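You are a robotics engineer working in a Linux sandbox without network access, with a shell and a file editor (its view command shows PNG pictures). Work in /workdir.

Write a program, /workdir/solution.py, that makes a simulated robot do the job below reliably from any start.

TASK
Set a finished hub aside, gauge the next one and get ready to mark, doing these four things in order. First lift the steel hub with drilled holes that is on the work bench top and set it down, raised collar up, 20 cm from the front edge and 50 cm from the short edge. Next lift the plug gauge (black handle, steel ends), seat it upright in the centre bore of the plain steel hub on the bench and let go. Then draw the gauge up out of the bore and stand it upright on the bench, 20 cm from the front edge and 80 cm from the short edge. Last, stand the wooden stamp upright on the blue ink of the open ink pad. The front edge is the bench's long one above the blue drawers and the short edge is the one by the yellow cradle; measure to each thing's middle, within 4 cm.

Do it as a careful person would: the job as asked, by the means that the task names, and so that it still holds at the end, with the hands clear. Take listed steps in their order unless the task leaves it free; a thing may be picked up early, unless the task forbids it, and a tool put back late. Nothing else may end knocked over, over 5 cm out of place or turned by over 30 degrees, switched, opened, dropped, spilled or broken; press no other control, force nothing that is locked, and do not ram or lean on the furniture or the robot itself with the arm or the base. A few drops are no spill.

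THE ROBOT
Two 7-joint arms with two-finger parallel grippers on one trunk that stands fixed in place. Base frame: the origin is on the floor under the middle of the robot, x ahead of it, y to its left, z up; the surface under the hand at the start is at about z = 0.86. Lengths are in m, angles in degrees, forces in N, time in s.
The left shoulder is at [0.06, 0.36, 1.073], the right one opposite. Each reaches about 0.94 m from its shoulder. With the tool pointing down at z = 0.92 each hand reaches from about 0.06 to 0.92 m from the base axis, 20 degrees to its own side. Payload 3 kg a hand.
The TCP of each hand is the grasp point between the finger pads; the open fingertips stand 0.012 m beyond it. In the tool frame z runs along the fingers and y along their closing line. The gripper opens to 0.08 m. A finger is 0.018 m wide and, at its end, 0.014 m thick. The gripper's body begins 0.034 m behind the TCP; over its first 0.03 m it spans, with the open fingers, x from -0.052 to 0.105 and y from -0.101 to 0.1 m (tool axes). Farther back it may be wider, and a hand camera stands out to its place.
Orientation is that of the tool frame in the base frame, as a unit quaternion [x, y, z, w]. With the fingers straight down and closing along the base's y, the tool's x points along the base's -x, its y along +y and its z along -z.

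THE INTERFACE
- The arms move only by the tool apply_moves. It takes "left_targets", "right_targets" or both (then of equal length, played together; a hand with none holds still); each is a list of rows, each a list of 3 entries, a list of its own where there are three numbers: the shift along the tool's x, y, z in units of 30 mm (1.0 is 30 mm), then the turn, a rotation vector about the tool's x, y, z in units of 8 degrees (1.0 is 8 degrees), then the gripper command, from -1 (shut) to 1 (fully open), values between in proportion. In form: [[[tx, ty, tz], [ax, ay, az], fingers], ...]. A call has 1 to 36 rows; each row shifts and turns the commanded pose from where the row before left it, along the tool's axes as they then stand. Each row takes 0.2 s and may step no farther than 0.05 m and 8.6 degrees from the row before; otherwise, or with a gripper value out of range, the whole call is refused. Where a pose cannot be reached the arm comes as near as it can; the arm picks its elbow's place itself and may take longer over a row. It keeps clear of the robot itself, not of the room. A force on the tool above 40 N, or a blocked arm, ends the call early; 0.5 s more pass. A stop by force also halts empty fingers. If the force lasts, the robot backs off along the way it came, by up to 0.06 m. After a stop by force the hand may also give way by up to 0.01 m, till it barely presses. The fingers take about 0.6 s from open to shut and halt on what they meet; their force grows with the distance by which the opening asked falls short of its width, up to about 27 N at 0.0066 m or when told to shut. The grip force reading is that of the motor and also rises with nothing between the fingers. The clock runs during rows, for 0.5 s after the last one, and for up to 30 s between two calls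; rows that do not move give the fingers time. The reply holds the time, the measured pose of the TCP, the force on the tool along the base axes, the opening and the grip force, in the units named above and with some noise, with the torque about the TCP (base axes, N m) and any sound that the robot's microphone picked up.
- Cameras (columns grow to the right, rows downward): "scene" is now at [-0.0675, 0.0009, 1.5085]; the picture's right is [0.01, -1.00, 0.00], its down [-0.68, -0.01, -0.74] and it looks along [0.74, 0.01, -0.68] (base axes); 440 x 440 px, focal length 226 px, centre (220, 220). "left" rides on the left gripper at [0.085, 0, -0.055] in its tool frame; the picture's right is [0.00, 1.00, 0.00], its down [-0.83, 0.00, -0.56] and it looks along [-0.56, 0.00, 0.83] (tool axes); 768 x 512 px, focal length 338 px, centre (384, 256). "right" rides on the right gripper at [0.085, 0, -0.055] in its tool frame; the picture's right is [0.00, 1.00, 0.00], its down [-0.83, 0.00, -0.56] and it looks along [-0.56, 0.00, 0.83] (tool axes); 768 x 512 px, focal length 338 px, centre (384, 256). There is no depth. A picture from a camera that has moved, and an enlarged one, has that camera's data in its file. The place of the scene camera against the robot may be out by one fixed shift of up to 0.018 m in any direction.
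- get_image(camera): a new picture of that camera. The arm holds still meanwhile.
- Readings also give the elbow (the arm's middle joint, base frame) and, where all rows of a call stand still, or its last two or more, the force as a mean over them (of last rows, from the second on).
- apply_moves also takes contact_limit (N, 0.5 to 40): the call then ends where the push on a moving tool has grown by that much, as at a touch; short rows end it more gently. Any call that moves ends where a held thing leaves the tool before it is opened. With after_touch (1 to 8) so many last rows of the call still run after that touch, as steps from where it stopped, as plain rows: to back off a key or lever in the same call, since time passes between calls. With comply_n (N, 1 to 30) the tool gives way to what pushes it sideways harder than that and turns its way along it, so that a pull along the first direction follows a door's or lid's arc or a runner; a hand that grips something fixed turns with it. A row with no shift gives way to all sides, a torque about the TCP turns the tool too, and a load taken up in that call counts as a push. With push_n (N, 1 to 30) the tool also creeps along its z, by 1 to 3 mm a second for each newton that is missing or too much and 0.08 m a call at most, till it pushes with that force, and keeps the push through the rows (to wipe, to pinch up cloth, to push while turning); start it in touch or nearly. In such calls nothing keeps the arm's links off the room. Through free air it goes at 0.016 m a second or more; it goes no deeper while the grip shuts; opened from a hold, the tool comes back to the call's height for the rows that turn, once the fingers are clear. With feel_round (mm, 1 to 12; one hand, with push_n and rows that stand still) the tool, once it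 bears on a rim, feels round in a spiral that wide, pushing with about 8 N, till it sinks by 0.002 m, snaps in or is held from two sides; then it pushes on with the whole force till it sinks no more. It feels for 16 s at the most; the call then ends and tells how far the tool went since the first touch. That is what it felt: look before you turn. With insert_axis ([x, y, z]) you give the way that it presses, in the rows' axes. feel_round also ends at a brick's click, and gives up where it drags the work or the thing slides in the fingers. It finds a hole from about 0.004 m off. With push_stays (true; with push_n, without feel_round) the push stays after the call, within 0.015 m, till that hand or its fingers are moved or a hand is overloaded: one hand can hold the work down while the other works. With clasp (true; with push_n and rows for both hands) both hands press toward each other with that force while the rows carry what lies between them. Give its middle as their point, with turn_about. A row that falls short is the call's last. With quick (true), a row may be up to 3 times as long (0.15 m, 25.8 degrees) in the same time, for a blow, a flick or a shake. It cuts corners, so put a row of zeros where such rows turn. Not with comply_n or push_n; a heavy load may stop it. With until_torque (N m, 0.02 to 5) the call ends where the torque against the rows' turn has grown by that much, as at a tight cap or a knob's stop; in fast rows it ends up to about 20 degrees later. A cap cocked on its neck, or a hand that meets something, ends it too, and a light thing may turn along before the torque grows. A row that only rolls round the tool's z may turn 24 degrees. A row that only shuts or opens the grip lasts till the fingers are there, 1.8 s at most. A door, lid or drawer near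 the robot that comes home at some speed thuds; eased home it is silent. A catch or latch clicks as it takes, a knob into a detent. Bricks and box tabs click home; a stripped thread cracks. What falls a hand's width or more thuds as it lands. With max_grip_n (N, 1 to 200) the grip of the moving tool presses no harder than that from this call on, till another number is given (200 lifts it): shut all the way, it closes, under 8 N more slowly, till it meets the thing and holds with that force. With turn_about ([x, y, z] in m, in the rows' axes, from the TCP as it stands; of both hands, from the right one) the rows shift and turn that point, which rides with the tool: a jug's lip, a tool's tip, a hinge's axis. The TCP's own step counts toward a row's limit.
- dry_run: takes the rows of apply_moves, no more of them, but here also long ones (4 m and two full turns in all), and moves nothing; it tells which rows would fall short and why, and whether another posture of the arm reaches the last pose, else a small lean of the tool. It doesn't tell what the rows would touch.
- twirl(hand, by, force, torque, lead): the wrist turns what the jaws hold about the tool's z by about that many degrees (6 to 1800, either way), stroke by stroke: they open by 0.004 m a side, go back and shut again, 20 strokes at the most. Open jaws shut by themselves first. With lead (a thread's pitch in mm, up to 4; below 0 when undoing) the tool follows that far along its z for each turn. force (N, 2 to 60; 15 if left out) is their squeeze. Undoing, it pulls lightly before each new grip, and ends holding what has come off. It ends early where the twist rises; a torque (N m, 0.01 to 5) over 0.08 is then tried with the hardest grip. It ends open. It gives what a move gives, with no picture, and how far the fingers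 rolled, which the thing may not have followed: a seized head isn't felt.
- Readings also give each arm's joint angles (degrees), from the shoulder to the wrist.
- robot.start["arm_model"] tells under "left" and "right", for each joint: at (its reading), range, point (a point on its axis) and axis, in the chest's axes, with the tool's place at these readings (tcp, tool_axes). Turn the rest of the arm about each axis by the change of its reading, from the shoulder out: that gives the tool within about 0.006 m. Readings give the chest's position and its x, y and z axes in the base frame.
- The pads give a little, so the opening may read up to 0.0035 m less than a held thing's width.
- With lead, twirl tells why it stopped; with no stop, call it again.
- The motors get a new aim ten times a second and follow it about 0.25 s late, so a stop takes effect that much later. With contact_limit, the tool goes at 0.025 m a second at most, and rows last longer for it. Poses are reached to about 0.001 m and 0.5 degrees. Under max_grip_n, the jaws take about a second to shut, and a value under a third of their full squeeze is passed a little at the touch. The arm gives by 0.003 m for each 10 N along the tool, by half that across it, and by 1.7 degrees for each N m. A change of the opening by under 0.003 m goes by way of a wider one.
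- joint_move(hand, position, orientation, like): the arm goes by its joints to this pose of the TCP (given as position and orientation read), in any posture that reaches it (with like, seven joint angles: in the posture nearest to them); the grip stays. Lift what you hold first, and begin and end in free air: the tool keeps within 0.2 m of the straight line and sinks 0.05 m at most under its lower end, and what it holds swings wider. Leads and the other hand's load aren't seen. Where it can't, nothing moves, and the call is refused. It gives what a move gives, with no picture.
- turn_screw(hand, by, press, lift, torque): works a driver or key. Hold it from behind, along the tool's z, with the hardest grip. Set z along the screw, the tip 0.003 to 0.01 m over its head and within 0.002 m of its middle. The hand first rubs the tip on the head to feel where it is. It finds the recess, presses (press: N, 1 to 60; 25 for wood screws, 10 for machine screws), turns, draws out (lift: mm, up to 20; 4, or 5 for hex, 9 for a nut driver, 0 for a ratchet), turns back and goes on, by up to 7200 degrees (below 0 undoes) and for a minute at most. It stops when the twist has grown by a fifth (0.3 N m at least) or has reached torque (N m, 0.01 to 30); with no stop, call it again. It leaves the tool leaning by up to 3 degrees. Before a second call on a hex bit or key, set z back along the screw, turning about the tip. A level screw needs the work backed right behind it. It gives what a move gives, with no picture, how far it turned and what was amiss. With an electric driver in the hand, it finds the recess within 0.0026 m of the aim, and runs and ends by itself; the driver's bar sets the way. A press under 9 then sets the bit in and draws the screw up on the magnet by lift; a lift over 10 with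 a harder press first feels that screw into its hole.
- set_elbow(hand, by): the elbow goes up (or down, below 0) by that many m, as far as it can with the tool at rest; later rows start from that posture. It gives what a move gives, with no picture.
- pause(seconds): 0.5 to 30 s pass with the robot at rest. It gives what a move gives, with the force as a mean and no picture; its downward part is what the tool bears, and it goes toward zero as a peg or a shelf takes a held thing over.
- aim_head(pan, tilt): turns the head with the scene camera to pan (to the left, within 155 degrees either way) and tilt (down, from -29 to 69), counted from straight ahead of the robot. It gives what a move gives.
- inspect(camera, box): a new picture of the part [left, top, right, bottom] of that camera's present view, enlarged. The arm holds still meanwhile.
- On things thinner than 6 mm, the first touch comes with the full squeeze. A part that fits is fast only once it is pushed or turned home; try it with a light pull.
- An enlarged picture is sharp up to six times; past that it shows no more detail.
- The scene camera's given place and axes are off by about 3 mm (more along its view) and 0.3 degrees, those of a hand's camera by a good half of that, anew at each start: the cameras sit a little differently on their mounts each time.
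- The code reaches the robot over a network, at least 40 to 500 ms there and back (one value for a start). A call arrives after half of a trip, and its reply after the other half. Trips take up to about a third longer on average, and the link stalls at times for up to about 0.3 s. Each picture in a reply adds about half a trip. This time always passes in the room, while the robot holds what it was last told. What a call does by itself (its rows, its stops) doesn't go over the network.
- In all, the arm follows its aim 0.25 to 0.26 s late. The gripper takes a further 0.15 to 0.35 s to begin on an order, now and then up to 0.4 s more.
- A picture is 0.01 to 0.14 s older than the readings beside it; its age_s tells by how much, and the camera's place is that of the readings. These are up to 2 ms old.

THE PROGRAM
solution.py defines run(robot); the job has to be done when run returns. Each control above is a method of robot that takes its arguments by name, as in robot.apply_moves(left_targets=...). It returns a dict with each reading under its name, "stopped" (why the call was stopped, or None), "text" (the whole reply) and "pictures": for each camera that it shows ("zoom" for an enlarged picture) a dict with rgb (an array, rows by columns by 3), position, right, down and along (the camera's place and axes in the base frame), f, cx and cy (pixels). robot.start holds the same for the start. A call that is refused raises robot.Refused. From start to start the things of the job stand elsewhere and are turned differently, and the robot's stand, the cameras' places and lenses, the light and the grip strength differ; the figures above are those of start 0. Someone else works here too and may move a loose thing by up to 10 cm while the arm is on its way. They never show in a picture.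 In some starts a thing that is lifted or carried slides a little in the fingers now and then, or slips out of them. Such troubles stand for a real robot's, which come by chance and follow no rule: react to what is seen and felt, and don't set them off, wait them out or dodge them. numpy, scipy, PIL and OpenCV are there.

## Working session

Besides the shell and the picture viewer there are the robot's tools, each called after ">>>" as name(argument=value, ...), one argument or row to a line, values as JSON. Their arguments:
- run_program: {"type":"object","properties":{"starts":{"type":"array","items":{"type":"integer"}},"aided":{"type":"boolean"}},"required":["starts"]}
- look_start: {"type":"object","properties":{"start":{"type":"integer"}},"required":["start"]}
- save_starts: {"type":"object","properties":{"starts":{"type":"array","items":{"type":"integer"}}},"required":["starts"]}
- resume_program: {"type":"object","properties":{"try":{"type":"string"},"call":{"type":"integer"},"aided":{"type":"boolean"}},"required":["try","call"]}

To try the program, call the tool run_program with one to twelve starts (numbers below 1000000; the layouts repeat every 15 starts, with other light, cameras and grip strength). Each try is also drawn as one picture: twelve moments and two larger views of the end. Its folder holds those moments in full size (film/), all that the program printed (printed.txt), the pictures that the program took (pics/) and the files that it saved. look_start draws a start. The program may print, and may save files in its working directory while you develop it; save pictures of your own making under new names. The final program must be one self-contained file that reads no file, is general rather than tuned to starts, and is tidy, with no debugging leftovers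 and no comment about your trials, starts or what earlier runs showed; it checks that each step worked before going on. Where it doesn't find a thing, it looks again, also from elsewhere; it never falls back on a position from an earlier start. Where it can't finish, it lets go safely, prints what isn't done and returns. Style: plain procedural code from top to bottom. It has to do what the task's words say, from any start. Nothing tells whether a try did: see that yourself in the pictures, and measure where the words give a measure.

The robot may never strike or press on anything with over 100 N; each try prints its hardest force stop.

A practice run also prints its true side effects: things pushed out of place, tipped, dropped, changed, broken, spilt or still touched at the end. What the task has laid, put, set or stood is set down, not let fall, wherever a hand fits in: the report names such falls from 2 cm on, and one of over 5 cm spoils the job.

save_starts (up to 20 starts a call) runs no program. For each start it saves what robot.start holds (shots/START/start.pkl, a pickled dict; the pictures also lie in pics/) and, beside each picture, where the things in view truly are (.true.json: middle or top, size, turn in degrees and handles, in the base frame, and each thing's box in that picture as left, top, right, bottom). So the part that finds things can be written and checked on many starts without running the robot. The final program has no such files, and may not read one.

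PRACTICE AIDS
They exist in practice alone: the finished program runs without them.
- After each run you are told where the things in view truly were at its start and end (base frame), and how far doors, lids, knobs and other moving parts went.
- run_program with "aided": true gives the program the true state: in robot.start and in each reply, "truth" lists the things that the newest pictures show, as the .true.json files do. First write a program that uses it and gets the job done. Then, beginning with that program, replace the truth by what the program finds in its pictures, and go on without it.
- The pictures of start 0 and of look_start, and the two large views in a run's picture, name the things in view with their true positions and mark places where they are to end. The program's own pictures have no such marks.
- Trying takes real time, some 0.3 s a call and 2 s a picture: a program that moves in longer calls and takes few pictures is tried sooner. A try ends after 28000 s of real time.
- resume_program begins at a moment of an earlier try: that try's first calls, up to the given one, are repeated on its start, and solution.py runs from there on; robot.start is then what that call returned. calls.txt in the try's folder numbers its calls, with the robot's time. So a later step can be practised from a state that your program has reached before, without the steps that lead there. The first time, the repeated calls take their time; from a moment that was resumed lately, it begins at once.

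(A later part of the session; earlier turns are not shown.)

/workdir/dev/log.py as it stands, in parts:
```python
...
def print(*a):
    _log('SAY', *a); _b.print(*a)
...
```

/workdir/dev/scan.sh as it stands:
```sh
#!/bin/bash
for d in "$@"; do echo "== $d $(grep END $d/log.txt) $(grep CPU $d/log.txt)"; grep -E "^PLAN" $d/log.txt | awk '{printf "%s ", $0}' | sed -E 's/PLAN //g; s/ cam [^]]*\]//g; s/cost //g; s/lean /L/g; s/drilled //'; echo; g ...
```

>>> run_program(
  starts=[41,42,43,44,45,46],
  aided=false,
)

```text
start 41: the program ran to its end; ended at 308 s after 114 calls; force stops 0; side effects: none; picture: runs/040_start41/film.png
truly, at the start (base frame, m): drilled steel hub middle [0.691, 0.463, 0.877], turned -105.0 degrees; work bench top [0.69, -0.25, 0.86], turned -90.0 degrees; bore plug gauge middle [0.537, 0.109, 0.93], turned -15.0 degrees; hub bore top [0.762, 0.156, 0.86], turned 135.0 degrees; rubber stamp middle [0.443, -0.08, 0.899], turned -68.0 degrees; ink pad top [0.378, -0.235, 0.874], turned 172.0 degrees; ink pad middle [0.373, -0.271, 0.868], turned 172.0 degrees; small spray bottle trigger middle [0.911, 0.02, 1.04], turned to -0.0 degrees (shut 0.0, open 20.0); left bench drawer middle [0.441, 0.25, 0.731], slid to 0.0 (shut 0.0, open 0.34); plain steel hub middle [0.762, 0.156, 0.877], turned 176.0 degrees
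truly, at the end (base frame, m): drilled steel hub middle [0.474, 0.318, 0.877], turned -103.0 degrees; work bench top [0.69, -0.25, 0.86], turned -90.0 degrees; bore plug gauge middle [0.47, 0.019, 0.93], turned -15.0 degrees; hub bore top [0.762, 0.156, 0.86], turned 135.0 degrees; rubber stamp middle [0.379, -0.239, 0.913], turned -8.0 degrees; ink pad top [0.378, -0.235, 0.874], turned 172.0 degrees; feeder index button middle [0.675, -0.645, 0.93], slid to -0.0 (shut 0.0, open 0.004)
truly, parts that move: small spray bottle trigger turns from 0 (shut) to 20 (open) degrees: -0 at the start, -0 to -0 on the way, -0 at the end; left bench drawer slides from 0 (shut) to 340 (open) mm: 0 at the start, 0 to 0 on the way, 0 at the end; feeder index button slides from 0 (shut) to 4 (open) mm: -0 at the start, -0 to -0 on the way, -0 at the end; right bench drawer slides from 0 (shut) to 340 (open) mm: 0 at the start, 0 to 0 on the way, 0 at the end
All four steps are done.

start 42: the program ran to its end; ended at 297 s after 112 calls; force stops 0; side effects: none; picture: runs/040_start42/film.png
truly, at the start (base frame, m): drilled steel hub middle [0.724, 0.408, 0.877], turned -34.0 degrees; work bench top [0.74, -0.3, 0.86], turned -90.0 degrees; bore plug gauge middle [0.796, 0.166, 0.93], turned 68.0 degrees; hub bore top [0.783, -0.012, 0.86], turned 62.0 degrees; rubber stamp middle [0.402, -0.105, 0.899], turned -79.0 degrees; ink pad top [0.571, -0.404, 0.874], turned 18.0 degrees; ink pad middle [0.56, -0.369, 0.868], turned 18.0 degrees; plain steel hub middle [0.783, -0.012, 0.877], turned 102.0 degrees; small spray bottle trigger middle [0.961, -0.03, 1.04], turned to -0.0 degrees (shut 0.0, open 20.0)
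truly, at the end (base frame, m): drilled steel hub middle [0.523, 0.266, 0.877], turned -34.0 degrees; work bench top [0.74, -0.3, 0.86], turned -90.0 degrees; bore plug gauge middle [0.521, -0.033, 0.93], turned 68.0 degrees; hub bore top [0.783, -0.012, 0.86], turned 62.0 degrees; rubber stamp middle [0.568, -0.404, 0.913], turned -163.0 degrees; ink pad top [0.571, -0.404, 0.874], turned 18.0 degrees
truly, parts that move: small spray bottle trigger turns from 0 (shut) to 20 (open) degrees: -0 at the start, -0 to -0 on the way, -0 at the end; left bench drawer slides from 0 (shut) to 340 (open) mm: 0 at the start, 0 to 0 on the way, 0 at the end; right bench drawer slides from 0 (shut) to 340 (open) mm: 0 at the start, 0 to 0 on the way, 0 at the end; feeder index button slides from 0 (shut) to 4 (open) mm: -0 at the start, -0 to -0 on the way, -0 at the end; mark button slides from 0 (shut) to 4 (open) mm: -0 at the start, -0 to -0 on the way, -0 at the end
All four steps are done.

start 43: the program ran to its end; ended at 298 s after 114 calls; force stops 0; side effects: none; picture: runs/040_start43/film.png
truly, at the start (base frame, m): drilled steel hub middle [0.704, 0.16, 0.877], turned 166.0 degrees; work bench top [0.69, -0.25, 0.86], turned -90.0 degrees; bore plug gauge middle [0.606, -0.028, 0.93], turned 167.0 degrees; hub bore top [0.779, -0.257, 0.86], turned -37.0 degrees; rubber stamp middle [0.617, -0.259, 0.899], turned 105.0 degrees; ink pad top [0.362, -0.344, 0.874], turned -74.0 degrees; ink pad middle [0.397, -0.334, 0.868], turned -74.0 degrees; left bench drawer middle [0.441, 0.25, 0.731], slid to 0.0 (shut 0.0, open 0.34); small spray bottle trigger middle [0.911, 0.02, 1.04], turned to -0.0 degrees (shut 0.0, open 20.0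); plain steel hub middle [0.779, -0.257, 0.877], turned 3.0 degrees
truly, at the end (base frame, m): drilled steel hub middle [0.472, 0.323, 0.877], turned 166.0 degrees; work bench top [0.69, -0.25, 0.86], turned -90.0 degrees; bore plug gauge middle [0.47, 0.023, 0.93], turned 168.0 degrees; hub bore top [0.779, -0.257, 0.86], turned -37.0 degrees; rubber stamp middle [0.361, -0.343, 0.913], turned 105.0 degrees; ink pad top [0.362, -0.344, 0.874], turned -74.0 degrees; ink pad middle [0.397, -0.334, 0.868], turned -74.0 degrees; feeder index button middle [0.675, -0.645, 0.93], slid to -0.0 (shut 0.0, open 0.004)
truly, parts that move: left bench drawer slides from 0 (shut) to 340 (open) mm: 0 at the start, 0 to 0 on the way, 0 at the end; small spray bottle trigger turns from 0 (shut) to 20 (open) degrees: -0 at the start, -0 to -0 on the way, -0 at the end; feeder index button slides from 0 (shut) to 4 (open) mm: -0 at the start, -0 to -0 on the way, -0 at the end; right bench drawer slides from 0 (shut) to 340 (open) mm: 0 at the start, 0 to 0 on the way, 0 at the end
All four steps are done.

start 44: the program ran to its end; ended at 283 s after 112 calls; force stops 0; side effects: none; picture: runs/040_start44/film.png
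truly, at the start (base frame, m): drilled steel hub middle [0.645, 0.223, 0.877], turned -58.0 degrees; work bench top [0.79, -0.25, 0.86], turned -90.0 degrees; bore plug gauge middle [0.875, 0.076, 0.93], turned -148.0 degrees; hub bore top [0.711, -0.24, 0.86], turned -93.0 degrees; rubber stamp middle [0.513, -0.12, 0.899], turned 54.0 degrees; ink pad top [0.469, -0.401, 0.874], turned 56.0 degrees; plain steel hub middle [0.711, -0.24, 0.877], turned -53.0 degrees; ink pad middle [0.439, -0.381, 0.868], turned 56.0 degrees; left bench drawer middle [0.541, 0.25, 0.731], slid to 0.0 (shut 0.0, open 0.34)
truly, at the end (base frame, m): drilled steel hub middle [0.569, 0.315, 0.877], turned -58.0 degrees; work bench top [0.79, -0.25, 0.86], turned -90.0 degrees; bore plug gauge middle [0.569, 0.015, 0.93], turned -162.0 degrees; hub bore top [0.711, -0.24, 0.86], turned -93.0 degrees; rubber stamp middle [0.469, -0.403, 0.913], turned 55.0 degrees; ink pad top [0.469, -0.401, 0.874], turned 56.0 degrees; ink pad middle [0.439, -0.381, 0.868], turned 56.0 degrees
truly, parts that move: left bench drawer slides from 0 (shut) to 340 (open) mm: 0 at the start, 0 to 0 on the way, 0 at the end; small spray bottle trigger turns from 0 (shut) to 20 (open) degrees: -0 at the start, -0 to -0 on the way, -0 at the end; right bench drawer slides from 0 (shut) to 340 (open) mm: 0 at the start, 0 to 0 on the way, 0 at the end; feeder index button slides from 0 (shut) to 4 (open) mm: -0 at the start, -0 to -0 on the way, -0 at the end; mark button slides from 0 (shut) to 4 (open) mm: -0 at the start, -0 to -0 on the way, -0 at the end
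All four steps are done.

start 45: the program ran to its end; ended at 298 s after 117 calls; force stops 0; side effects: none; picture: runs/040_start45/film.png
truly, at the start (base frame, m): drilled steel hub middle [0.75, 0.333, 0.877], turned 69.0 degrees; work bench top [0.69, -0.25, 0.86], turned -90.0 degrees; bore plug gauge middle [0.824, 0.102, 0.93], turned 59.0 degrees; hub bore top [0.653, -0.084, 0.86], turned 131.0 degrees; rubber stamp middle [0.468, -0.107, 0.899], turned 14.0 degrees; ink pad top [0.493, -0.527, 0.874], turned -48.0 degrees; plain steel hub middle [0.653, -0.084, 0.877], turned 171.0 degrees; left bench drawer middle [0.441, 0.25, 0.731], slid to 0.0 (shut 0.0, open 0.34); ink pad middle [0.52, -0.503, 0.868], turned -48.0 degrees; small spray bottle trigger middle [0.911, 0.02, 1.04], turned to -0.0 degrees (shut 0.0, open 20.0); bolt middle [0.98, -0.26, 0.883], turned -2.0 degrees; bolt middle [0.98, -0.29, 0.883], turned 0.0 degrees; bolt middle [0.98, -0.32, 0.883], turned 2.0 degrees
truly, at the end (base frame, m): drilled steel hub middle [0.473, 0.318, 0.877], turned 68.0 degrees; work bench top [0.69, -0.25, 0.86], turned -90.0 degrees; bore plug gauge middle [0.471, 0.018, 0.93], turned 58.0 degrees; hub bore top [0.653, -0.084, 0.86], turned 131.0 degrees; rubber stamp middle [0.49, -0.53, 0.913], turned -47.0 degrees; ink pad top [0.493, -0.527, 0.874], turned -48.0 degrees; ink pad middle [0.52, -0.503, 0.868], turned -48.0 degrees; feeder index button middle [0.675, -0.645, 0.93], slid to -0.0 (shut 0.0, open 0.004)
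truly, parts that move: left bench drawer slides from 0 (shut) to 340 (open) mm: 0 at the start, 0 to 0 on the way, 0 at the end; small spray bottle trigger turns from 0 (shut) to 20 (open) degrees: -0 at the start, -0 to -0 on the way, -0 at the end; feeder index button slides from 0 (shut) to 4 (open) mm: -0 at the start, -0 to -0 on the way, -0 at the end; right bench drawer slides from 0 (shut) to 340 (open) mm: 0 at the start, 0 to 0 on the way, 0 at the end; mark button slides from 0 (shut) to 4 (open) mm: -0 at the start, -0 to -0 on the way, -0 at the end; reset button slides from 0 (shut) to 4 (open) mm: -0 at the start, -0 to -0 on the way, -0 at the end; fixture clamp switch turns from 0 (shut) to 90 (open) degrees: 0 at the start, 0 to 0 on the way, 0 at the end; main switch turns from 0 (shut) to 90 (open) degrees: 90 at the start, 90 to 90 on the way, 90 at the end
All four steps are done.

start 46: the program ran to its end; ended at 321 s after 112 calls; force stops 0; side effects: none; picture: runs/040_start46/film.png
truly, at the start (base frame, m): drilled steel hub middle [0.736, 0.253, 0.877], turned -172.0 degrees; work bench top [0.79, -0.3, 0.86], turned -90.0 degrees; bore plug gauge middle [0.786, 0.044, 0.93], turned -93.0 degrees; hub bore top [0.753, -0.224, 0.86], turned 64.0 degrees; rubber stamp middle [0.555, -0.226, 0.899], turned 116.0 degrees; ink pad top [0.496, -0.422, 0.874], turned -21.0 degrees; plain steel hub middle [0.753, -0.224, 0.877], turned 104.0 degrees; ink pad middle [0.509, -0.388, 0.868], turned -21.0 degrees; left bench drawer middle [0.541, 0.2, 0.731], slid to 0.0 (shut 0.0, open 0.34); small spray bottle trigger middle [1.011, -0.03, 1.04], turned to -0.0 degrees (shut 0.0, open 20.0)
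truly, at the end (base frame, m): drilled steel hub middle [0.571, 0.267, 0.877], turned -172.0 degrees; work bench top [0.79, -0.3, 0.86], turned -90.0 degrees; bore plug gauge middle [0.569, -0.031, 0.93], turned -93.0 degrees; hub bore top [0.753, -0.224, 0.86], turned 64.0 degrees; rubber stamp middle [0.497, -0.425, 0.913], turned 158.0 degrees; ink pad top [0.496, -0.422, 0.874], turned -21.0 degrees; ink pad middle [0.509, -0.388, 0.868], turned -21.0 degrees
truly, parts that move: left bench drawer slides from 0 (shut) to 340 (open) mm: 0 at the start, 0 to 0 on the way, 0 at the end; small spray bottle trigger turns from 0 (shut) to 20 (open) degrees: -0 at the start, -0 to -0 on the way, -0 at the end; right bench drawer slides from 0 (shut) to 340 (open) mm: 0 at the start, 0 to 0 on the way, 0 at the end
All four steps are done.
```

```bash
cd /workdir; dev/scan.sh runs/040_*
```

```text
== runs/040_start41 END t 307.7 calls 114 pics 35 CPU 135
hub left 0.3 L0 gauge left 0.0 L20 gauge left 0.0 L20 gauge left 0.0 L20 stamp right 2.2 L15 
  BORE [761.6 156.3 860. ] err 
   #52 t=157.9 l n=16 8 C [761.7 155.8 990.7] F[ 1.  -0.9 -4.5] gap 46.2 N30 TOUCH14 
== runs/040_start42 END t 296.5 calls 112 pics 35 CPU 127
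hub left 0.0 L0 gauge left 0.0 L20 gauge left 0.0 L20 gauge left 0.0 L20 stamp right 2.8 L15 
  BORE [783.8 -12.8 860. ] err 
   #52 t=143.8 l n=16 8 C [782.4 -11.8 992.3] F[ 0.8 -0.4 -3.6] gap 46.0 N20 TOUCH15 
== runs/040_start43 END t 298.0 calls 114 pics 35 CPU 136
hub left 0.3 L0 gauge right 0.0 L20 gauge right 0.0 L20 gauge right 0.0 L20 stamp left 0.0 L15 
  BORE [ 779.6 -256.5  860. ] err 
   #53 t=152.5 r n=16 8 C [ 779.5 -256.5  990.5] F[ 0.8 -0.1 -4.3] gap 45.9 N44 TOUCH15 
== runs/040_start44 END t 282.7 calls 112 pics 35 CPU 139
hub left 0.0 L0 gauge left 2.3 L30 gauge left 2.3 L30 gauge right 0.0 L20 stamp right 1.1 L15 
  BORE [ 710.7 -241.5  860. ] err 
   #52 t=134.9 l n=16 8 C [ 712.1 -240.7  990.6] F[-0.5 -0.8 -4. ] gap 46.0 N36 TOUCH15 
== runs/040_start45 END t 297.6 calls 117 pics 35 CPU 118
hub left 0.3 L0 gauge left 0.0 L20 gauge left 0.0 L20 gauge left 0.0 L20 stamp right 1.5 L15 
  BORE [653.9 -85.2 860. ] err 
   #52 t=137.9 l n=16 8 C [ 653.5  -86.1 1015.6] F[-0.1  0.1 -5.5] gap 46.1 N40 TOUCH8 
   #53 t=142.4 l n=19  P10 [ 653.8  -85.1 1012.5] F[-0.2  0.8  0.5] gap 46.1 N41  
   #54 t=146.8 l n=19  P10 [ 654.2  -84.9 1003.1] F[ 0.1 -0.7 -8.7] gap 46.1 N40  
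   #55 t=151.3 l n=19  P10 [654.3 -84.8 997.3] F[ 0.4  0.7 -8.6] gap 46.1 N41  
   #56 t=155.8 l n=19  P10 [654.2 -84.7 991.6] F[ 2.5 -1.1 -3.7] gap 46.1 N41  
== runs/040_start46 END t 320.8 calls 112 pics 35 CPU 140
hub left 0.0 L0 gauge right 0.0 L20 gauge right 0.0 L20 gauge right 0.0 L20 stamp right 0.5 L15 
  BORE [ 752.9 -224.6  860. ] err 
   #53 t=173.6 r n=16 8 C [ 753.9 -223.9  992.5] F[-0.1  0.  -5.2] gap 46.2 N38 TOUCH15 
```

View /workdir/runs/040_start45/film.png

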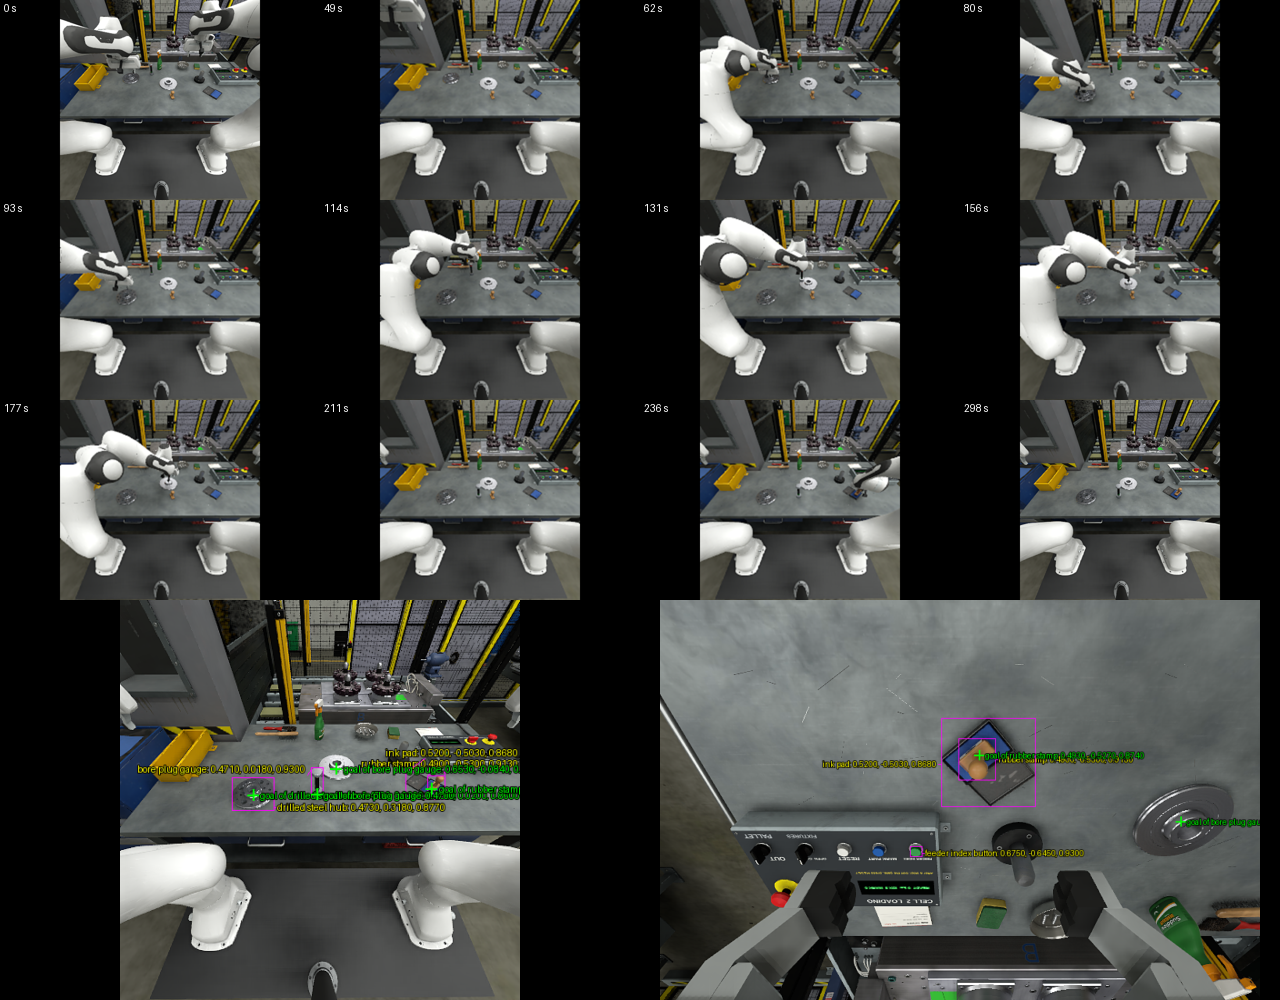

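>>> run_program(
  starts=[47,48,49,50,51,52,53,54,55,56,57,58],
  aided=false,
)

```text
start 47: the simulator could not run this start; take another

start 48: the simulator could not run this start; take another

start 49: the program ran to its end; ended at 858 s after 262 calls; force stops 0; side effects: none; picture: runs/041_start49/film.png
truly, at the start (base frame, m): drilled steel hub middle [0.715, 0.107, 0.877], turned -144.0 degrees; work bench top [0.69, -0.3, 0.86], turned -90.0 degrees; bore plug gauge middle [0.529, 0.099, 0.93], turned 7.0 degrees; hub bore top [0.7, -0.247, 0.86], turned -126.0 degrees; rubber stamp middle [0.421, -0.172, 0.899], turned 111.0 degrees; ink pad top [0.599, -0.42, 0.874], turned 156.0 degrees; plain steel hub middle [0.7, -0.247, 0.877], turned -86.0 degrees; ink pad middle [0.584, -0.453, 0.868], turned 156.0 degrees; left bench drawer middle [0.441, 0.2, 0.731], slid to 0.0 (shut 0.0, open 0.34); small spray bottle middle [0.94, -0.04, 0.972], turned -20.0 degrees; bolt middle [0.98, -0.31, 0.883], turned -2.0 degrees; bolt middle [0.98, -0.34, 0.883], turned 0.0 degrees
truly, at the end (base frame, m): drilled steel hub middle [0.471, 0.269, 0.877], turned -143.0 degrees; work bench top [0.69, -0.3, 0.86], turned -90.0 degrees; bore plug gauge middle [0.468, -0.031, 0.93], turned 6.0 degrees; hub bore top [0.7, -0.247, 0.86], turned -126.0 degrees; rubber stamp middle [0.599, -0.418, 0.913], turned -25.0 degrees; ink pad top [0.599, -0.42, 0.874], turned 156.0 degrees
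truly, parts that move: left bench drawer slides from 0 (shut) to 340 (open) mm: 0 at the start, 0 to 0 on the way, 0 at the end; small spray bottle trigger turns from 0 (shut) to 20 (open) degrees: -0 at the start, -0 to -0 on the way, -0 at the end; right bench drawer slides from 0 (shut) to 340 (open) mm: 0 at the start, 0 to 0 on the way, 0 at the end; mark button slides from 0 (shut) to 4 (open) mm: -0 at the start, -0 to -0 on the way, -0 at the end; reset button slides from 0 (shut) to 4 (open) mm: -0 at the start, -0 to -0 on the way, -0 at the end; feeder index button slides from 0 (shut) to 4 (open) mm: -0 at the start, -0 to -0 on the way, -0 at the end
Trying to seat the gauge in the plain hub: the gauge is not in the fingers
Trying to seat the gauge in the plain hub: the gauge is not in the fingers
Trying to stand the gauge on the bench: the gauge is not in the fingers
Trying to stand the gauge on the bench: the gauge is not in the fingers
Trying to stand the stamp on the ink: the stamp is not in the fingers
All four steps are done.

start 50: the program ran to its end; ended at 481 s after 147 calls; force stops 0; side effects: none; picture: runs/041_start50/film.png
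truly, at the start (base frame, m): drilled steel hub middle [0.626, 0.317, 0.877], turned 86.0 degrees; work bench top [0.74, -0.25, 0.86], turned -90.0 degrees; bore plug gauge middle [0.65, 0.035, 0.93], turned 14.0 degrees; hub bore top [0.716, -0.12, 0.86], turned 59.0 degrees; rubber stamp middle [0.526, -0.118, 0.899], turned -122.0 degrees; ink pad top [0.396, -0.155, 0.874], turned 17.0 degrees; plain steel hub middle [0.716, -0.12, 0.877], turned 99.0 degrees; ink pad middle [0.385, -0.12, 0.868], turned 17.0 degrees
truly, at the end (base frame, m): drilled steel hub middle [0.525, 0.32, 0.877], turned 87.0 degrees; work bench top [0.74, -0.25, 0.86], turned -90.0 degrees; bore plug gauge middle [0.522, 0.02, 0.93], turned 14.0 degrees; hub bore top [0.717, -0.12, 0.86], turned 59.0 degrees; rubber stamp middle [0.393, -0.155, 0.913], turned -166.0 degrees; ink pad top [0.396, -0.155, 0.874], turned 17.0 degrees
truly, parts that move: left bench drawer slides from 0 (shut) to 340 (open) mm: 0 at the start, 0 to 0 on the way, 0 at the end; small spray bottle trigger turns from 0 (shut) to 20 (open) degrees: -0 at the start, -0 to -0 on the way, -0 at the end; right bench drawer slides from 0 (shut) to 340 (open) mm: 0 at the start, 0 to 0 on the way, 0 at the end
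Trying to seat the gauge in the plain hub: the gauge is not in the fingers
All four steps are done.

start 51: the program ran to its end; ended at 504 s after 142 calls; force stops 0; side effects: none; picture: runs/041_start51/film.png
truly, at the start (base frame, m): drilled steel hub middle [0.727, 0.317, 0.877], turned 166.0 degrees; work bench top [0.79, -0.2, 0.86], turned -90.0 degrees; bore plug gauge middle [0.657, 0.076, 0.93], turned 14.0 degrees; hub bore top [0.814, -0.182, 0.86], turned 46.0 degrees; rubber stamp middle [0.441, -0.065, 0.899], turned -88.0 degrees; ink pad top [0.518, -0.4, 0.874], turned 89.0 degrees; plain steel hub middle [0.814, -0.182, 0.877], turned 86.0 degrees; ink pad middle [0.482, -0.399, 0.868], turned 89.0 degrees; left bench drawer middle [0.541, 0.3, 0.731], slid to 0.0 (shut 0.0, open 0.34)
truly, at the end (base frame, m): drilled steel hub middle [0.572, 0.368, 0.877], turned 165.0 degrees; work bench top [0.79, -0.2, 0.86], turned -90.0 degrees; bore plug gauge middle [0.57, 0.067, 0.93], turned 14.0 degrees; hub bore top [0.814, -0.182, 0.86], turned 46.0 degrees; rubber stamp middle [0.517, -0.401, 0.913], turned -86.0 degrees; ink pad top [0.518, -0.4, 0.874], turned 89.0 degrees; ink pad middle [0.482, -0.399, 0.868], turned 89.0 degrees
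truly, parts that move: left bench drawer slides from 0 (shut) to 340 (open) mm: 0 at the start, 0 to 0 on the way, 0 at the end; small spray bottle trigger turns from 0 (shut) to 20 (open) degrees: -0 at the start, -0 to -0 on the way, -0 at the end; right bench drawer slides from 0 (shut) to 340 (open) mm: 0 at the start, 0 to 0 on the way, 0 at the end; feeder index button slides from 0 (shut) to 4 (open) mm: -0 at the start, -0 to -0 on the way, -0 at the end
Trying to seat the gauge in the plain hub: the gauge is not in the fingers
All four steps are done.

start 52: the program ran to its end; ended at 390 s after 113 calls; force stops 0; side effects: none; picture: runs/041_start52/film.png
truly, at the start (base frame, m): drilled steel hub middle [0.764, 0.398, 0.877], turned 94.0 degrees; work bench top [0.69, -0.3, 0.86], turned -90.0 degrees; bore plug gauge middle [0.535, 0.12, 0.93], turned 132.0 degrees; hub bore top [0.706, -0.068, 0.86], turned -8.0 degrees; rubber stamp middle [0.617, -0.243, 0.899], turned 88.0 degrees; ink pad top [0.475, -0.362, 0.874], turned 35.0 degrees; ink pad middle [0.454, -0.332, 0.868], turned 35.0 degrees; plain steel hub middle [0.706, -0.068, 0.877], turned 32.0 degrees; left bench drawer middle [0.441, 0.2, 0.731], slid to 0.0 (shut 0.0, open 0.34); small spray bottle trigger middle [0.911, -0.03, 1.04], turned to -0.0 degrees (shut 0.0, open 20.0)
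truly, at the end (base frame, m): drilled steel hub middle [0.47, 0.27, 0.877], turned 94.0 degrees; work bench top [0.69, -0.3, 0.86], turned -90.0 degrees; bore plug gauge middle [0.469, -0.03, 0.93], turned 133.0 degrees; hub bore top [0.706, -0.068, 0.86], turned -8.0 degrees; rubber stamp middle [0.477, -0.362, 0.913], turned 32.0 degrees; ink pad top [0.475, -0.362, 0.874], turned 35.0 degrees; ink pad middle [0.454, -0.332, 0.868], turned 35.0 degrees
truly, parts that move: left bench drawer slides from 0 (shut) to 340 (open) mm: 0 at the start, 0 to 0 on the way, 0 at the end; small spray bottle trigger turns from 0 (shut) to 20 (open) degrees: -0 at the start, -0 to -0 on the way, -0 at the end; right bench drawer slides from 0 (shut) to 340 (open) mm: 0 at the start, 0 to 0 on the way, 0 at the end; feeder index button slides from 0 (shut) to 4 (open) mm: -0 at the start, -0 to -0 on the way, -0 at the end
All four steps are done.

start 53: the program ran to its end; ended at 305 s after 112 calls; force stops 0; side effects: none; picture: runs/041_start53/film.png
truly, at the start (base frame, m): drilled steel hub middle [0.728, 0.063, 0.877], turned 118.0 degrees; work bench top [0.74, -0.3, 0.86], turned -90.0 degrees; bore plug gauge middle [0.55, -0.077, 0.93], turned -104.0 degrees; hub bore top [0.733, -0.323, 0.86], turned -164.0 degrees; rubber stamp middle [0.563, -0.15, 0.899], turned 83.0 degrees; ink pad top [0.571, -0.543, 0.874], turned 93.0 degrees; plain steel hub middle [0.733, -0.323, 0.877], turned -124.0 degrees; left bench drawer middle [0.491, 0.2, 0.731], slid to 0.0 (shut 0.0, open 0.34); ink pad middle [0.535, -0.545, 0.868], turned 93.0 degrees; small spray bottle trigger middle [0.961, -0.03, 1.04], turned to -0.0 degrees (shut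 0.0, open 20.0)
truly, at the end (base frame, m): drilled steel hub middle [0.52, 0.268, 0.877], turned 120.0 degrees; work bench top [0.74, -0.3, 0.86], turned -90.0 degrees; bore plug gauge middle [0.519, -0.034, 0.93], turned -105.0 degrees; hub bore top [0.733, -0.323, 0.86], turned -164.0 degrees; rubber stamp middle [0.572, -0.546, 0.913], turned 93.0 degrees; ink pad top [0.571, -0.543, 0.874], turned 93.0 degrees; ink pad middle [0.535, -0.545, 0.868], turned 93.0 degrees
truly, parts that move: left bench drawer slides from 0 (shut) to 340 (open) mm: 0 at the start, 0 to 0 on the way, 0 at the end; small spray bottle trigger turns from 0 (shut) to 20 (open) degrees: -0 at the start, -0 to -0 on the way, -0 at the end; right bench drawer slides from 0 (shut) to 340 (open) mm: 0 at the start, 0 to 0 on the way, 0 at the end; fixture clamp switch turns from 0 (shut) to 90 (open) degrees: 0 at the start, 0 to 0 on the way, 0 at the end; main switch turns from 0 (shut) to 90 (open) degrees: 90 at the start, 90 to 90 on the way, 90 at the end
All four steps are done.

start 54: the program ran to its end; ended at 437 s after 141 calls; force stops 0; side effects: none; picture: runs/041_start54/film.png
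truly, at the start (base frame, m): drilled steel hub middle [0.818, 0.273, 0.877], turned -33.0 degrees; work bench top [0.79, -0.2, 0.86], turned -90.0 degrees; bore plug gauge middle [0.74, 0.038, 0.93], turned 148.0 degrees; hub bore top [0.873, -0.152, 0.86], turned 51.0 degrees; rubber stamp middle [0.635, -0.248, 0.899], turned 106.0 degrees; ink pad top [0.506, -0.234, 0.874], turned 106.0 degrees; ink pad middle [0.471, -0.244, 0.868], turned 106.0 degrees; left bench drawer middle [0.541, 0.3, 0.731], slid to 0.0 (shut 0.0, open 0.34); plain steel hub middle [0.873, -0.152, 0.877], turned 91.0 degrees; right bench drawer middle [0.541, -0.42, 0.731], slid to 0.0 (shut 0.0, open 0.34)
truly, at the end (base frame, m): drilled steel hub middle [0.571, 0.371, 0.877], turned -31.0 degrees; work bench top [0.79, -0.2, 0.86], turned -90.0 degrees; bore plug gauge middle [0.571, 0.07, 0.93], turned 148.0 degrees; hub bore top [0.873, -0.152, 0.86], turned 51.0 degrees; rubber stamp middle [0.505, -0.232, 0.913], turned 101.0 degrees; ink pad top [0.506, -0.234, 0.874], turned 106.0 degrees
truly, parts that move: left bench drawer slides from 0 (shut) to 340 (open) mm: 0 at the start, 0 to 0 on the way, 0 at the end; right bench drawer slides from 0 (shut) to 340 (open) mm: 0 at the start, 0 to 0 on the way, 0 at the end; small spray bottle trigger turns from 0 (shut) to 20 (open) degrees: -0 at the start, -0 to -0 on the way, -0 at the end; feeder index button slides from 0 (shut) to 4 (open) mm: -0 at the start, -0 to -0 on the way, -0 at the end; mark button slides from 0 (shut) to 4 (open) mm: -0 at the start, -0 to -0 on the way, -0 at the end
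Trying to stand the gauge on the bench: the gauge is not in the fingers
All four steps are done.

start 55: the program ran to its end; ended at 399 s after 130 calls; force stops 0; side effects: none; picture: runs/041_start55/film.png
truly, at the start (base frame, m): drilled steel hub middle [0.757, 0.254, 0.877], turned -167.0 degrees; work bench top [0.79, -0.2, 0.86], turned -90.0 degrees; bore plug gauge middle [0.969, 0.195, 0.93], turned 55.0 degrees; hub bore top [0.852, -0.2, 0.86], turned -38.0 degrees; rubber stamp middle [0.704, -0.002, 0.899], turned -32.0 degrees; ink pad top [0.556, -0.384, 0.874], turned 100.0 degrees; ink pad middle [0.52, -0.39, 0.868], turned 100.0 degrees; plain steel hub middle [0.852, -0.2, 0.877], turned 2.0 degrees; right bench drawer middle [0.541, -0.42, 0.731], slid to 0.0 (shut 0.0, open 0.34)
truly, at the end (base frame, m): drilled steel hub middle [0.571, 0.368, 0.877], turned -166.0 degrees; work bench top [0.79, -0.2, 0.86], turned -90.0 degrees; bore plug gauge middle [0.57, 0.069, 0.93], turned 54.0 degrees; hub bore top [0.852, -0.2, 0.86], turned -38.0 degrees; rubber stamp middle [0.553, -0.381, 0.913], turned -80.0 degrees; ink pad top [0.556, -0.384, 0.874], turned 100.0 degrees
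truly, parts that move: right bench drawer slides from 0 (shut) to 340 (open) mm: 0 at the start, 0 to 0 on the way, 0 at the end; small spray bottle trigger turns from 0 (shut) to 20 (open) degrees: -0 at the start, -0 to -0 on the way, -0 at the end; left bench drawer slides from 0 (shut) to 340 (open) mm: 0 at the start, 0 to 0 on the way, 0 at the end; feeder index button slides from 0 (shut) to 4 (open) mm: -0 at the start, -0 to -0 on the way, -0 at the end; mark button slides from 0 (shut) to 4 (open) mm: -0 at the start, -0 to -0 on the way, -0 at the end
All four steps are done.

start 56: the program did not end by itself; ended at 15 s after 15 calls; force stops 0; side effects: none; picture: runs/041_start56/film.png
truly, at the start (base frame, m): drilled steel hub middle [0.691, 0.463, 0.877], turned -105.0 degrees; work bench top [0.69, -0.25, 0.86], turned -90.0 degrees; bore plug gauge middle [0.537, 0.109, 0.93], turned -15.0 degrees; hub bore top [0.762, 0.156, 0.86], turned 135.0 degrees; rubber stamp middle [0.443, -0.08, 0.899], turned -68.0 degrees; ink pad top [0.378, -0.235, 0.874], turned 172.0 degrees; ink pad middle [0.373, -0.271, 0.868], turned 172.0 degrees; plain steel hub middle [0.762, 0.156, 0.877], turned 175.0 degrees; left bench drawer middle [0.441, 0.25, 0.731], slid to 0.0 (shut 0.0, open 0.34); wire brush middle [0.94, 0.27, 0.88], turned -87.0 degrees
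truly, at the end (base frame, m): drilled steel hub middle [0.691, 0.463, 0.877], turned -105.0 degrees; work bench top [0.69, -0.25, 0.86], turned -90.0 degrees; bore plug gauge middle [0.537, 0.109, 0.93], turned -15.0 degrees; hub bore top [0.762, 0.156, 0.86], turned 135.0 degrees; rubber stamp middle [0.443, -0.08, 0.899], turned -68.0 degrees; ink pad top [0.378, -0.235, 0.874], turned 172.0 degrees
truly, parts that move: left bench drawer slides from 0 (shut) to 340 (open) mm: 0 at the start, 0 to 0 on the way, 0 at the end

start 57: the program ran to its end; ended at 338 s after 114 calls; force stops 0; side effects: none; picture: runs/041_start57/film.png
truly, at the start (base frame, m): drilled steel hub middle [0.724, 0.408, 0.877], turned -34.0 degrees; work bench top [0.74, -0.3, 0.86], turned -90.0 degrees; bore plug gauge middle [0.796, 0.166, 0.93], turned 68.0 degrees; hub bore top [0.783, -0.012, 0.86], turned 62.0 degrees; rubber stamp middle [0.402, -0.105, 0.899], turned -79.0 degrees; ink pad top [0.571, -0.404, 0.874], turned 18.0 degrees; ink pad middle [0.56, -0.369, 0.868], turned 18.0 degrees; plain steel hub middle [0.783, -0.012, 0.877], turned 102.0 degrees; left bench drawer middle [0.491, 0.2, 0.731], slid to 0.0 (shut 0.0, open 0.34); right bench drawer middle [0.491, -0.52, 0.731], slid to 0.0 (shut 0.0, open 0.34)
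truly, at the end (base frame, m): drilled steel hub middle [0.522, 0.27, 0.877], turned -33.0 degrees; work bench top [0.74, -0.3, 0.86], turned -90.0 degrees; bore plug gauge middle [0.521, -0.031, 0.93], turned 67.0 degrees; hub bore top [0.783, -0.012, 0.86], turned 62.0 degrees; rubber stamp middle [0.57, -0.401, 0.913], turned -163.0 degrees; ink pad top [0.571, -0.404, 0.874], turned 18.0 degrees
truly, parts that move: left bench drawer slides from 0 (shut) to 340 (open) mm: 0 at the start, 0 to 0 on the way, 0 at the end; right bench drawer slides from 0 (shut) to 340 (open) mm: 0 at the start, 0 to 0 on the way, 0 at the end; small spray bottle trigger turns from 0 (shut) to 20 (open) degrees: -0 at the start, -0 to -0 on the way, -0 at the end; feeder index button slides from 0 (shut) to 4 (open) mm: -0 at the start, -0 to -0 on the way, -0 at the end; mark button slides from 0 (shut) to 4 (open) mm: -0 at the start, -0 to -0 on the way, -0 at the end
All four steps are done.

start 58: the simulator could not run this start; take another
```

```bash
cd /workdir; ls runs | tail -14; ls -la runs/041_start56 runs/041_start56/pics runs/041_start47 2>&1 | head -70; cat runs/041_start56/printed.txt; tail -5 runs/041_start56/calls.txt | cut -c1-200; free -m; df -h /workdir /tmp; cat /sys/fs/cgroup/memory.max /sys/fs/cgroup/memory.peak /sys/fs/cgroup/memory.events 2>/dev/null; du -sh runs
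```

```text
040_start45
040_start46
041_start47
041_start48
041_start49
041_start50
041_start51
041_start52
041_start53
041_start54
041_start55
041_start56
041_start57
041_start58
runs/041_start47:
total 104
drwxr-xr-x   4 agent agent  4096 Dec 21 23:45 .
drwxr-xr-x 102 agent agent  4096 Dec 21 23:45 ..
drwxr-xr-x   2 agent agent  4096 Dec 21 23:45 .link
drwxr-xr-x   2 agent agent  4096 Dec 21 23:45 pics
-rw-r--r--   1 agent agent     0 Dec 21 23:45 printed.txt
-rw-r--r--   1 agent agent 87096 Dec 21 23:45 solution.py

runs/041_start56:
total 1132
drwxr-xr-x   4 agent agent    4096 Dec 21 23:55 .
drwxr-xr-x 102 agent agent    4096 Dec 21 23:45 ..
-rw-r--r--   1 agent agent     295 Jan  1  1970 calls.txt
drwxr-xr-x   2 agent agent    4096 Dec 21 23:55 film
-rw-r--r--   1 agent agent 1046936 Jan  1  1970 film.png
drwxr-xr-x   2 agent agent    4096 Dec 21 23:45 pics
-rw-r--r--   1 agent agent       0 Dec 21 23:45 printed.txt
-rw-r--r--   1 agent agent   87096 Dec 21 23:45 solution.py

runs/041_start56/pics:
total 6440
drwxr-xr-x 2 agent agent   4096 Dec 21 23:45 .
drwxr-xr-x 4 agent agent   4096 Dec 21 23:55 ..
-rw-r--r-- 1 agent agent    196 Jan  1  1970 000_left.json
-rw-r--r-- 1 agent agent 473773 Jan  1  1970 000_left.png
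-rw-r--r-- 1 agent agent    196 Jan  1  1970 000_right.json
-rw-r--r-- 1 agent agent 488117 Jan  1  1970 000_right.png
-rw-r--r-- 1 agent agent    199 Jan  1  1970 000_scene.json
-rw-r--r-- 1 agent agent 296849 Jan  1  1970 000_scene.png
-rw-r--r-- 1 agent agent    195 Jan  1  1970 002_left.json
-rw-r--r-- 1 agent agent 461409 Jan  1  1970 002_left.png
-rw-r--r-- 1 agent agent    197 Jan  1  1970 003_right.json
-rw-r--r-- 1 agent agent 485897 Jan  1  1970 003_right.png
-rw-r--r-- 1 agent agent    194 Jan  1  1970 006_left.json
-rw-r--r-- 1 agent agent 469429 Jan  1  1970 006_left.png
-rw-r--r-- 1 agent agent    193 Jan  1  1970 007_right.json
-rw-r--r-- 1 agent agent 506710 Jan  1  1970 007_right.png
-rw-r--r-- 1 agent agent    192 Jan  1  1970 009_left.json
-rw-r--r-- 1 agent agent 516089 Jan  1  1970 009_left.png
-rw-r--r-- 1 agent agent    197 Jan  1  1970 010_right.json
-rw-r--r-- 1 agent agent 566979 Jan  1  1970 010_right.png
-rw-r--r-- 1 agent agent    190 Jan  1  1970 012_left.json
-rw-r--r-- 1 agent agent 528853 Jan  1  1970 012_left.png
-rw-r--r-- 1 agent agent    195 Jan  1  1970 013_right.json
-rw-r--r-- 1 agent agent 590841 Jan  1  1970 013_right.png
-rw-r--r-- 1 agent agent    195 Jan  1  1970 016_left.json
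-rw-r--r-- 1 agent agent 526403 Jan  1  1970 016_left.png
-rw-r--r-- 1 agent agent    197 Jan  1  1970 017_right.json
-rw-r--r-- 1 agent agent 597064 Jan  1  1970 017_right.png
11 12.2 s get_image
12 12.4 s get_image
13 14.1 s apply_moves
14 14.3 s get_image
15 14.5 s get_image
               total        used        free      shared  buff/cache   available
Mem:            3987         406        2854          13         987        3580
Swap:              0           0           0
Filesystem      Size  Used Avail Use% Mounted on
/dev/vda        252G  5.9G   76G   8% /
/dev/vda        252G  5.9G   76G   8% /
4.1G	runs
```

```bash
cd /workdir; dev/scan.sh runs/041_start{49,50,51,52,53,54,55,57}
```

```text
== runs/041_start49 END t 857.8 calls 262 pics 95 CPU 425
hub left 0.6 L0 gauge right 0.0 L20 gauge right 0.0 L20 gauge right 0.0 L20 gauge right 0.0 L20 gauge right 0.0 L20 gauge right 0.0 L20 gauge right 0.0 L20 gauge left 0.0 L20 gauge left 0.0 L20 stamp right 3.3 L15 stamp right 0.6 L15 
   #45 t=144.4 r n=7  [ 527.2   98.4 1038.7] F[0.2 0.4 0. ] gap 0.2 N34 STOP stopped in row 7 (right hand): the held thing left the tool; th
SAY Trying to seat the gauge in the plain hub: the gauge is not in the fingers
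   #76 t=269.0 r n=16  [ 628.2 -109.4 1038.5] F[ 1.  -0.9 -1.3] gap 0.0 N34 STOP stopped in row 14 (right hand): the held thing left the too
SAY Trying to seat the gauge in the plain hub: the gauge is not in the fingers
  BORE [ 700. -247.  860.] err 
   #133 t=454.2 r n=21  [ 514.6  -73.1 1039.7] F[-0.5  1.  -0.6] gap 0.0 N34 STOP stopped in row 14 (right hand): the held thing left the to
SAY Trying to stand the gauge on the bench: the gauge is not in the fingers
   #162 t=544.7 l n=15  [ 562.6 -118.1 1017.2] F[0.2 1.1 1.3] gap 0.0 N34 STOP stopped in row 9 (left hand): the held thing left the tool; t
SAY Trying to stand the gauge on the bench: the gauge is not in the fingers
   #208 t=690.9 r n=36  [ 561.9 -369.   952.8] F[ 0.  -0.1 -1. ] gap 0.2 N22 STOP stopped in row 32 (right hand): the held thing left the to
SAY Trying to stand the stamp on the ink: the stamp is not in the fingers
   #113 t=403.9 r n=16 8 C [ 698.8 -248.5  998.9] F[ 3.2  1.1 -7.2] gap 45.9 N44 TOUCH11 
   #114 t=408.7 r n=19  P10 [ 698.9 -248.3  990.2] F[ 3.5  1.7 -5.5] gap 45.9 N44  
== runs/041_start50 END t 480.6 calls 147 pics 47 CPU 190
hub left 0.0 L0 gauge left 0.0 L20 gauge left 0.0 L20 gauge left 0.0 L20 gauge left 0.0 L20 gauge left 0.0 L20 stamp left 1.4 L15 
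   #44 t=116.7 l n=7  [ 649.5   33.6 1039.7] F[-0.6 -0.6 -0.6] gap 0.3 N33 STOP stopped in row 7 (left hand): the held thing left the tool; 
SAY Trying to seat the gauge in the plain hub: the gauge is not in the fingers
  BORE [ 715.9 -120.5  860. ] err 
   #81 t=245.8 l n=16 8 C [ 714.2 -119.5 1024.9] F[-0.2 -0.2 -3.7] gap 45.7 N43 TOUCH6 
   #85 t=253.4 l n=16 8 C [ 716.4 -119.7 1012.5] F[-1.   0.6 -6.9] gap 45.7 N43 TOUCH9 
   #86 t=258.4 l n=19  P10 [ 715.5 -119.6 1001.8] F[ -3.2  -1.1 -11.3] gap 45.7 N43  
   #87 t=263.7 l n=19  P10 [ 716.2 -119.4  991.3] F[-1.8 -2.7 -9.8] gap 45.7 N43  
== runs/041_start51 END t 504.1 calls 142 pics 47 CPU 211
hub left 0.0 L0 gauge right 0.0 L20 gauge right 0.0 L20 gauge right 0.0 L20 gauge right 0.0 L20 gauge right 0.0 L20 stamp right 0.7 L15 
   #48 t=186.9 r n=6  [ 750.3 -147.1 1037.7] F[-0.2  0.3 -0.6] gap 0.0 N17 STOP stopped in row 6 (right hand): the held thing left the tool;
SAY Trying to seat the gauge in the plain hub: the gauge is not in the fingers
  BORE [ 815. -182.  860.] err 
   #83 t=302.9 r n=16 8 C [ 815.  -181.9  991.2] F[-0.3  0.1 -4.9] gap 46.1 N22 TOUCH16 
== runs/041_start52 END t 389.4 calls 113 pics 35 CPU 150
hub left 0.2 L0 gauge right 0.0 L20 gauge left 0.0 L20 gauge left 0.0 L20 stamp left 0.5 L15 
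  BORE [706.2 -68.1 860. ] err 
   #53 t=169.8 l n=16 8 C [704.9 -67.2 991.8] F[-0.2 -0.2 -4.1] gap 46.0 N33 TOUCH15 
== runs/041_start53 END t 305.3 calls 112 pics 35 CPU 129
hub left 0.0 L0 gauge right 0.4 L20 gauge right 0.4 L20 gauge right 0.4 L20 stamp right 0.8 L15 
  BORE [ 733.4 -322.9  860. ] err 
   #53 t=125.1 r n=16 8 C [ 733.6 -322.5  991.6] F[ 0.2  0.7 -4.3] gap 45.9 N28 TOUCH14 
== runs/041_start54 END t 436.9 calls 141 pics 47 CPU 168
hub left 0.0 L0 gauge right 0.0 L20 gauge right 0.0 L20 gauge right 0.0 L20 gauge left 0.0 L20 stamp left 0.0 L15 
  BORE [ 873.  -152.1  860. ] err 
   #71 t=193.1 r n=25  [ 579.5   62.5 1041.8] F[-1.  -0.2 -0.1] gap 0.3 N24 STOP stopped in row 22 (right hand): the held thing left the too
SAY Trying to stand the gauge on the bench: the gauge is not in the fingers
   #53 t=137.5 r n=16 8 C [ 873.1 -151.9  990.9] F[-0.9 -0.2 -3.7] gap 46.0 N31 TOUCH15 
== runs/041_start55 END t 398.6 calls 130 pics 39 CPU 153
hub left 0.0 L0 gauge None gauge left 3.5 L50 gauge right 1.1 L20 gauge right 0.4 L20 stamp right 0.7 L15 
   JM left 144.0 [0.38, 0.5601, 1.2502] [-23.0, -31.9, -6.5, 123.1, -3.4, 88.9, -28.3] t: 144.0
  BORE [ 852.8 -200.1  860. ] err 
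   #69 t=198.1 r n=16 8 C [ 852.4 -199.7  991. ] F[ 0.5  1.4 -4.4] gap 45.8 N34 TOUCH15 
== runs/041_start57 END t 338.1 calls 114 pics 35 CPU 153
hub left 0.0 L0 gauge left 0.0 L20 gauge left 0.0 L20 gauge left 0.0 L20 stamp right 2.8 L15 
  BORE [782.9 -12.8 860. ] err 
   #52 t=124.6 l n=16 8 C [ 782.   -12.8 1007.8] F[-0.8  0.7 -6.1] gap 45.8 N32 TOUCH10 
   #53 t=129.7 l n=19  P10 [781.2 -11.8 995.1] F[ 1.5 -0.8 -8.5] gap 45.8 N32  
   #54 t=134.5 l n=19  P10 [781.9 -11.9 991.5] F[ 0.8 -0.1 -5.4] gap 45.8 N32  
```

```bash
cd /workdir; cat dev/truth.py | head -20; for d in runs/040_* runs/041_start{49,50,51,52,53,54,55,57}; do n=${d##*start}; echo "$n $((n%15)) $(grep -m1 SURVEY $d/log.txt | cut -c8-)"; done | python -c "
import sys,pickle,numpy as np
TN = {'drilled hub': 'drilled steel hub', 'plain hub': 'plain steel hub', 'gauge': 'bore plug gauge', 'stamp': 'rubber stamp', 'ink': 'ink pad_top'}
import json,glob
for l in sys.stdin:
    n,k,r=l.split(' ',2); d=eval(r[:r.rindex('}')+1])
    tr=pickle.load(open(f'data/survey{k}.pkl','rb'))['truth']
    if isinstance(tr,list): tr={t['name']+('_top' if 'top' in t else ''):t for t in tr}
    out=[]
    for a,b in TN.items():
        t=tr.get(b) or tr.get(b.replace('_top',''))
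        p=t.get('top',t.get('centre')) if isinstance(t,dict) else t
        out.append(int(1000*np.hypot(p[0]-d[a][0][0],p[1]-d[a][0][1])))
    print(n,out)
"; grep -n '"image"\]\|colour_masks' src/*.py | cut -c1-170
```

```text
import json,glob,pickle,sys
for s in (map(int,sys.argv[1:]) if len(sys.argv)>1 else range(15)):
    th={}
    for f in glob.glob(f'shots/{s}/pics/*.true.json'):
        for t in json.load(open(f))['things']:
            k=t['name']+('_top' if 'top' in t else '')
            th[k]=t
    d=pickle.load(open(f'shots/{s}/start.pkl','rb'))
    print('---',s,d['left_position'],d['right_position'],d['head pan, tilt'],d['chest position'], d['pictures']['scene']['f'],d['pictures']['left']['f'],d['pictures']['right']['f'])
    for k in sorted(th):
        t=th[k]
        print('   ',k,t.get('centre',t.get('top')),t.get('size'),t.get('yaw'),t.get('tilt'),t.get('handles',''))
41 [1, 4, 1, 0, 2]
src/p1_pictures.py:64:    view["image"] = picture["rgb"].astype(np.float32) * lens["gain"].astype(np.float32)
src/p1_pictures.py:80:    colours = np.vstack([sample(view, view["image"], bench)[sample(view, view["free"], bench) > 0.99]
src/p1_pictures.py:84:    grey = cv2.GaussianBlur(np.median([view["image"].mean(2) for view in views], 0), (0, 0), 1.0)
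src/p1_pictures.py:106:        image = cv2.GaussianBlur(view["image"] @ brightness_and_tint.T, (0, 0), blur)
src/p1_pictures.py:157:def colour_masks(view):
src/p1_pictures.py:160:        image = cv2.GaussianBlur(view["image"], (0, 0), 0.7)
src/p2_find.py:9:    return {"image": sample(view, view["image"], grid), "free": free}
src/p2_find.py:17:        inner, outer = (sample(view, view["image"], points + side * 0.003 * outward) for side in (-1, 1))
src/p2_find.py:131:            steel = (sum(sample(view, colour_masks(view)["steel"], flange).sum() for view in usable)
src/p2_find.py:166:            mask = colour_masks(view)[colour if colour == "black" else "near " + colour]
src/p2_find.py:190:        for pixel, patch in blobs(colour_masks(view)["green"], 3):
src/p2_find.py:231:    return dict(view, rgb=view["rgb"][part], free=view["free"][part], wood=colour_masks(view)["wood"][part],
src/p2_find.py:279:        wood = cv2.morphologyEx(colour_masks(view)["wood"], cv2.MORPH_CLOSE, np.ones((5, 5)))
src/p2_find.py:316:        for _, patch in blobs(colour_masks(view)["blue"], 150):
src/p2_find.py:323:            fields = [(2 * colour_masks(other)["blue"] - 1) * other["free"] for other in usable]
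src/p2_find.py:365:        rings = [(cv2.GaussianBlur(colour_masks(view)[colour], (0, 0), blur), facing + height * UP)
src/p3_map.py:15:        grey = cv2.GaussianBlur(view["image"].mean(2), (0, 0), 0.8)
src/p3_map.py:51:    colour = sample(reference, reference["image"], points)
src/p3_map.py:54:        alike = np.abs(sample(view, view["image"], points) - colour).max(-1) < 40Traceback (most recent call last):
  File "<string>", line 13, in <module>
    out.append(int(1000*np.hypot(p[0]-d[a][0][0],p[1]-d[a][0][1])))
                                 ~^^^
TypeError: 'NoneType' object is not subscriptable
```

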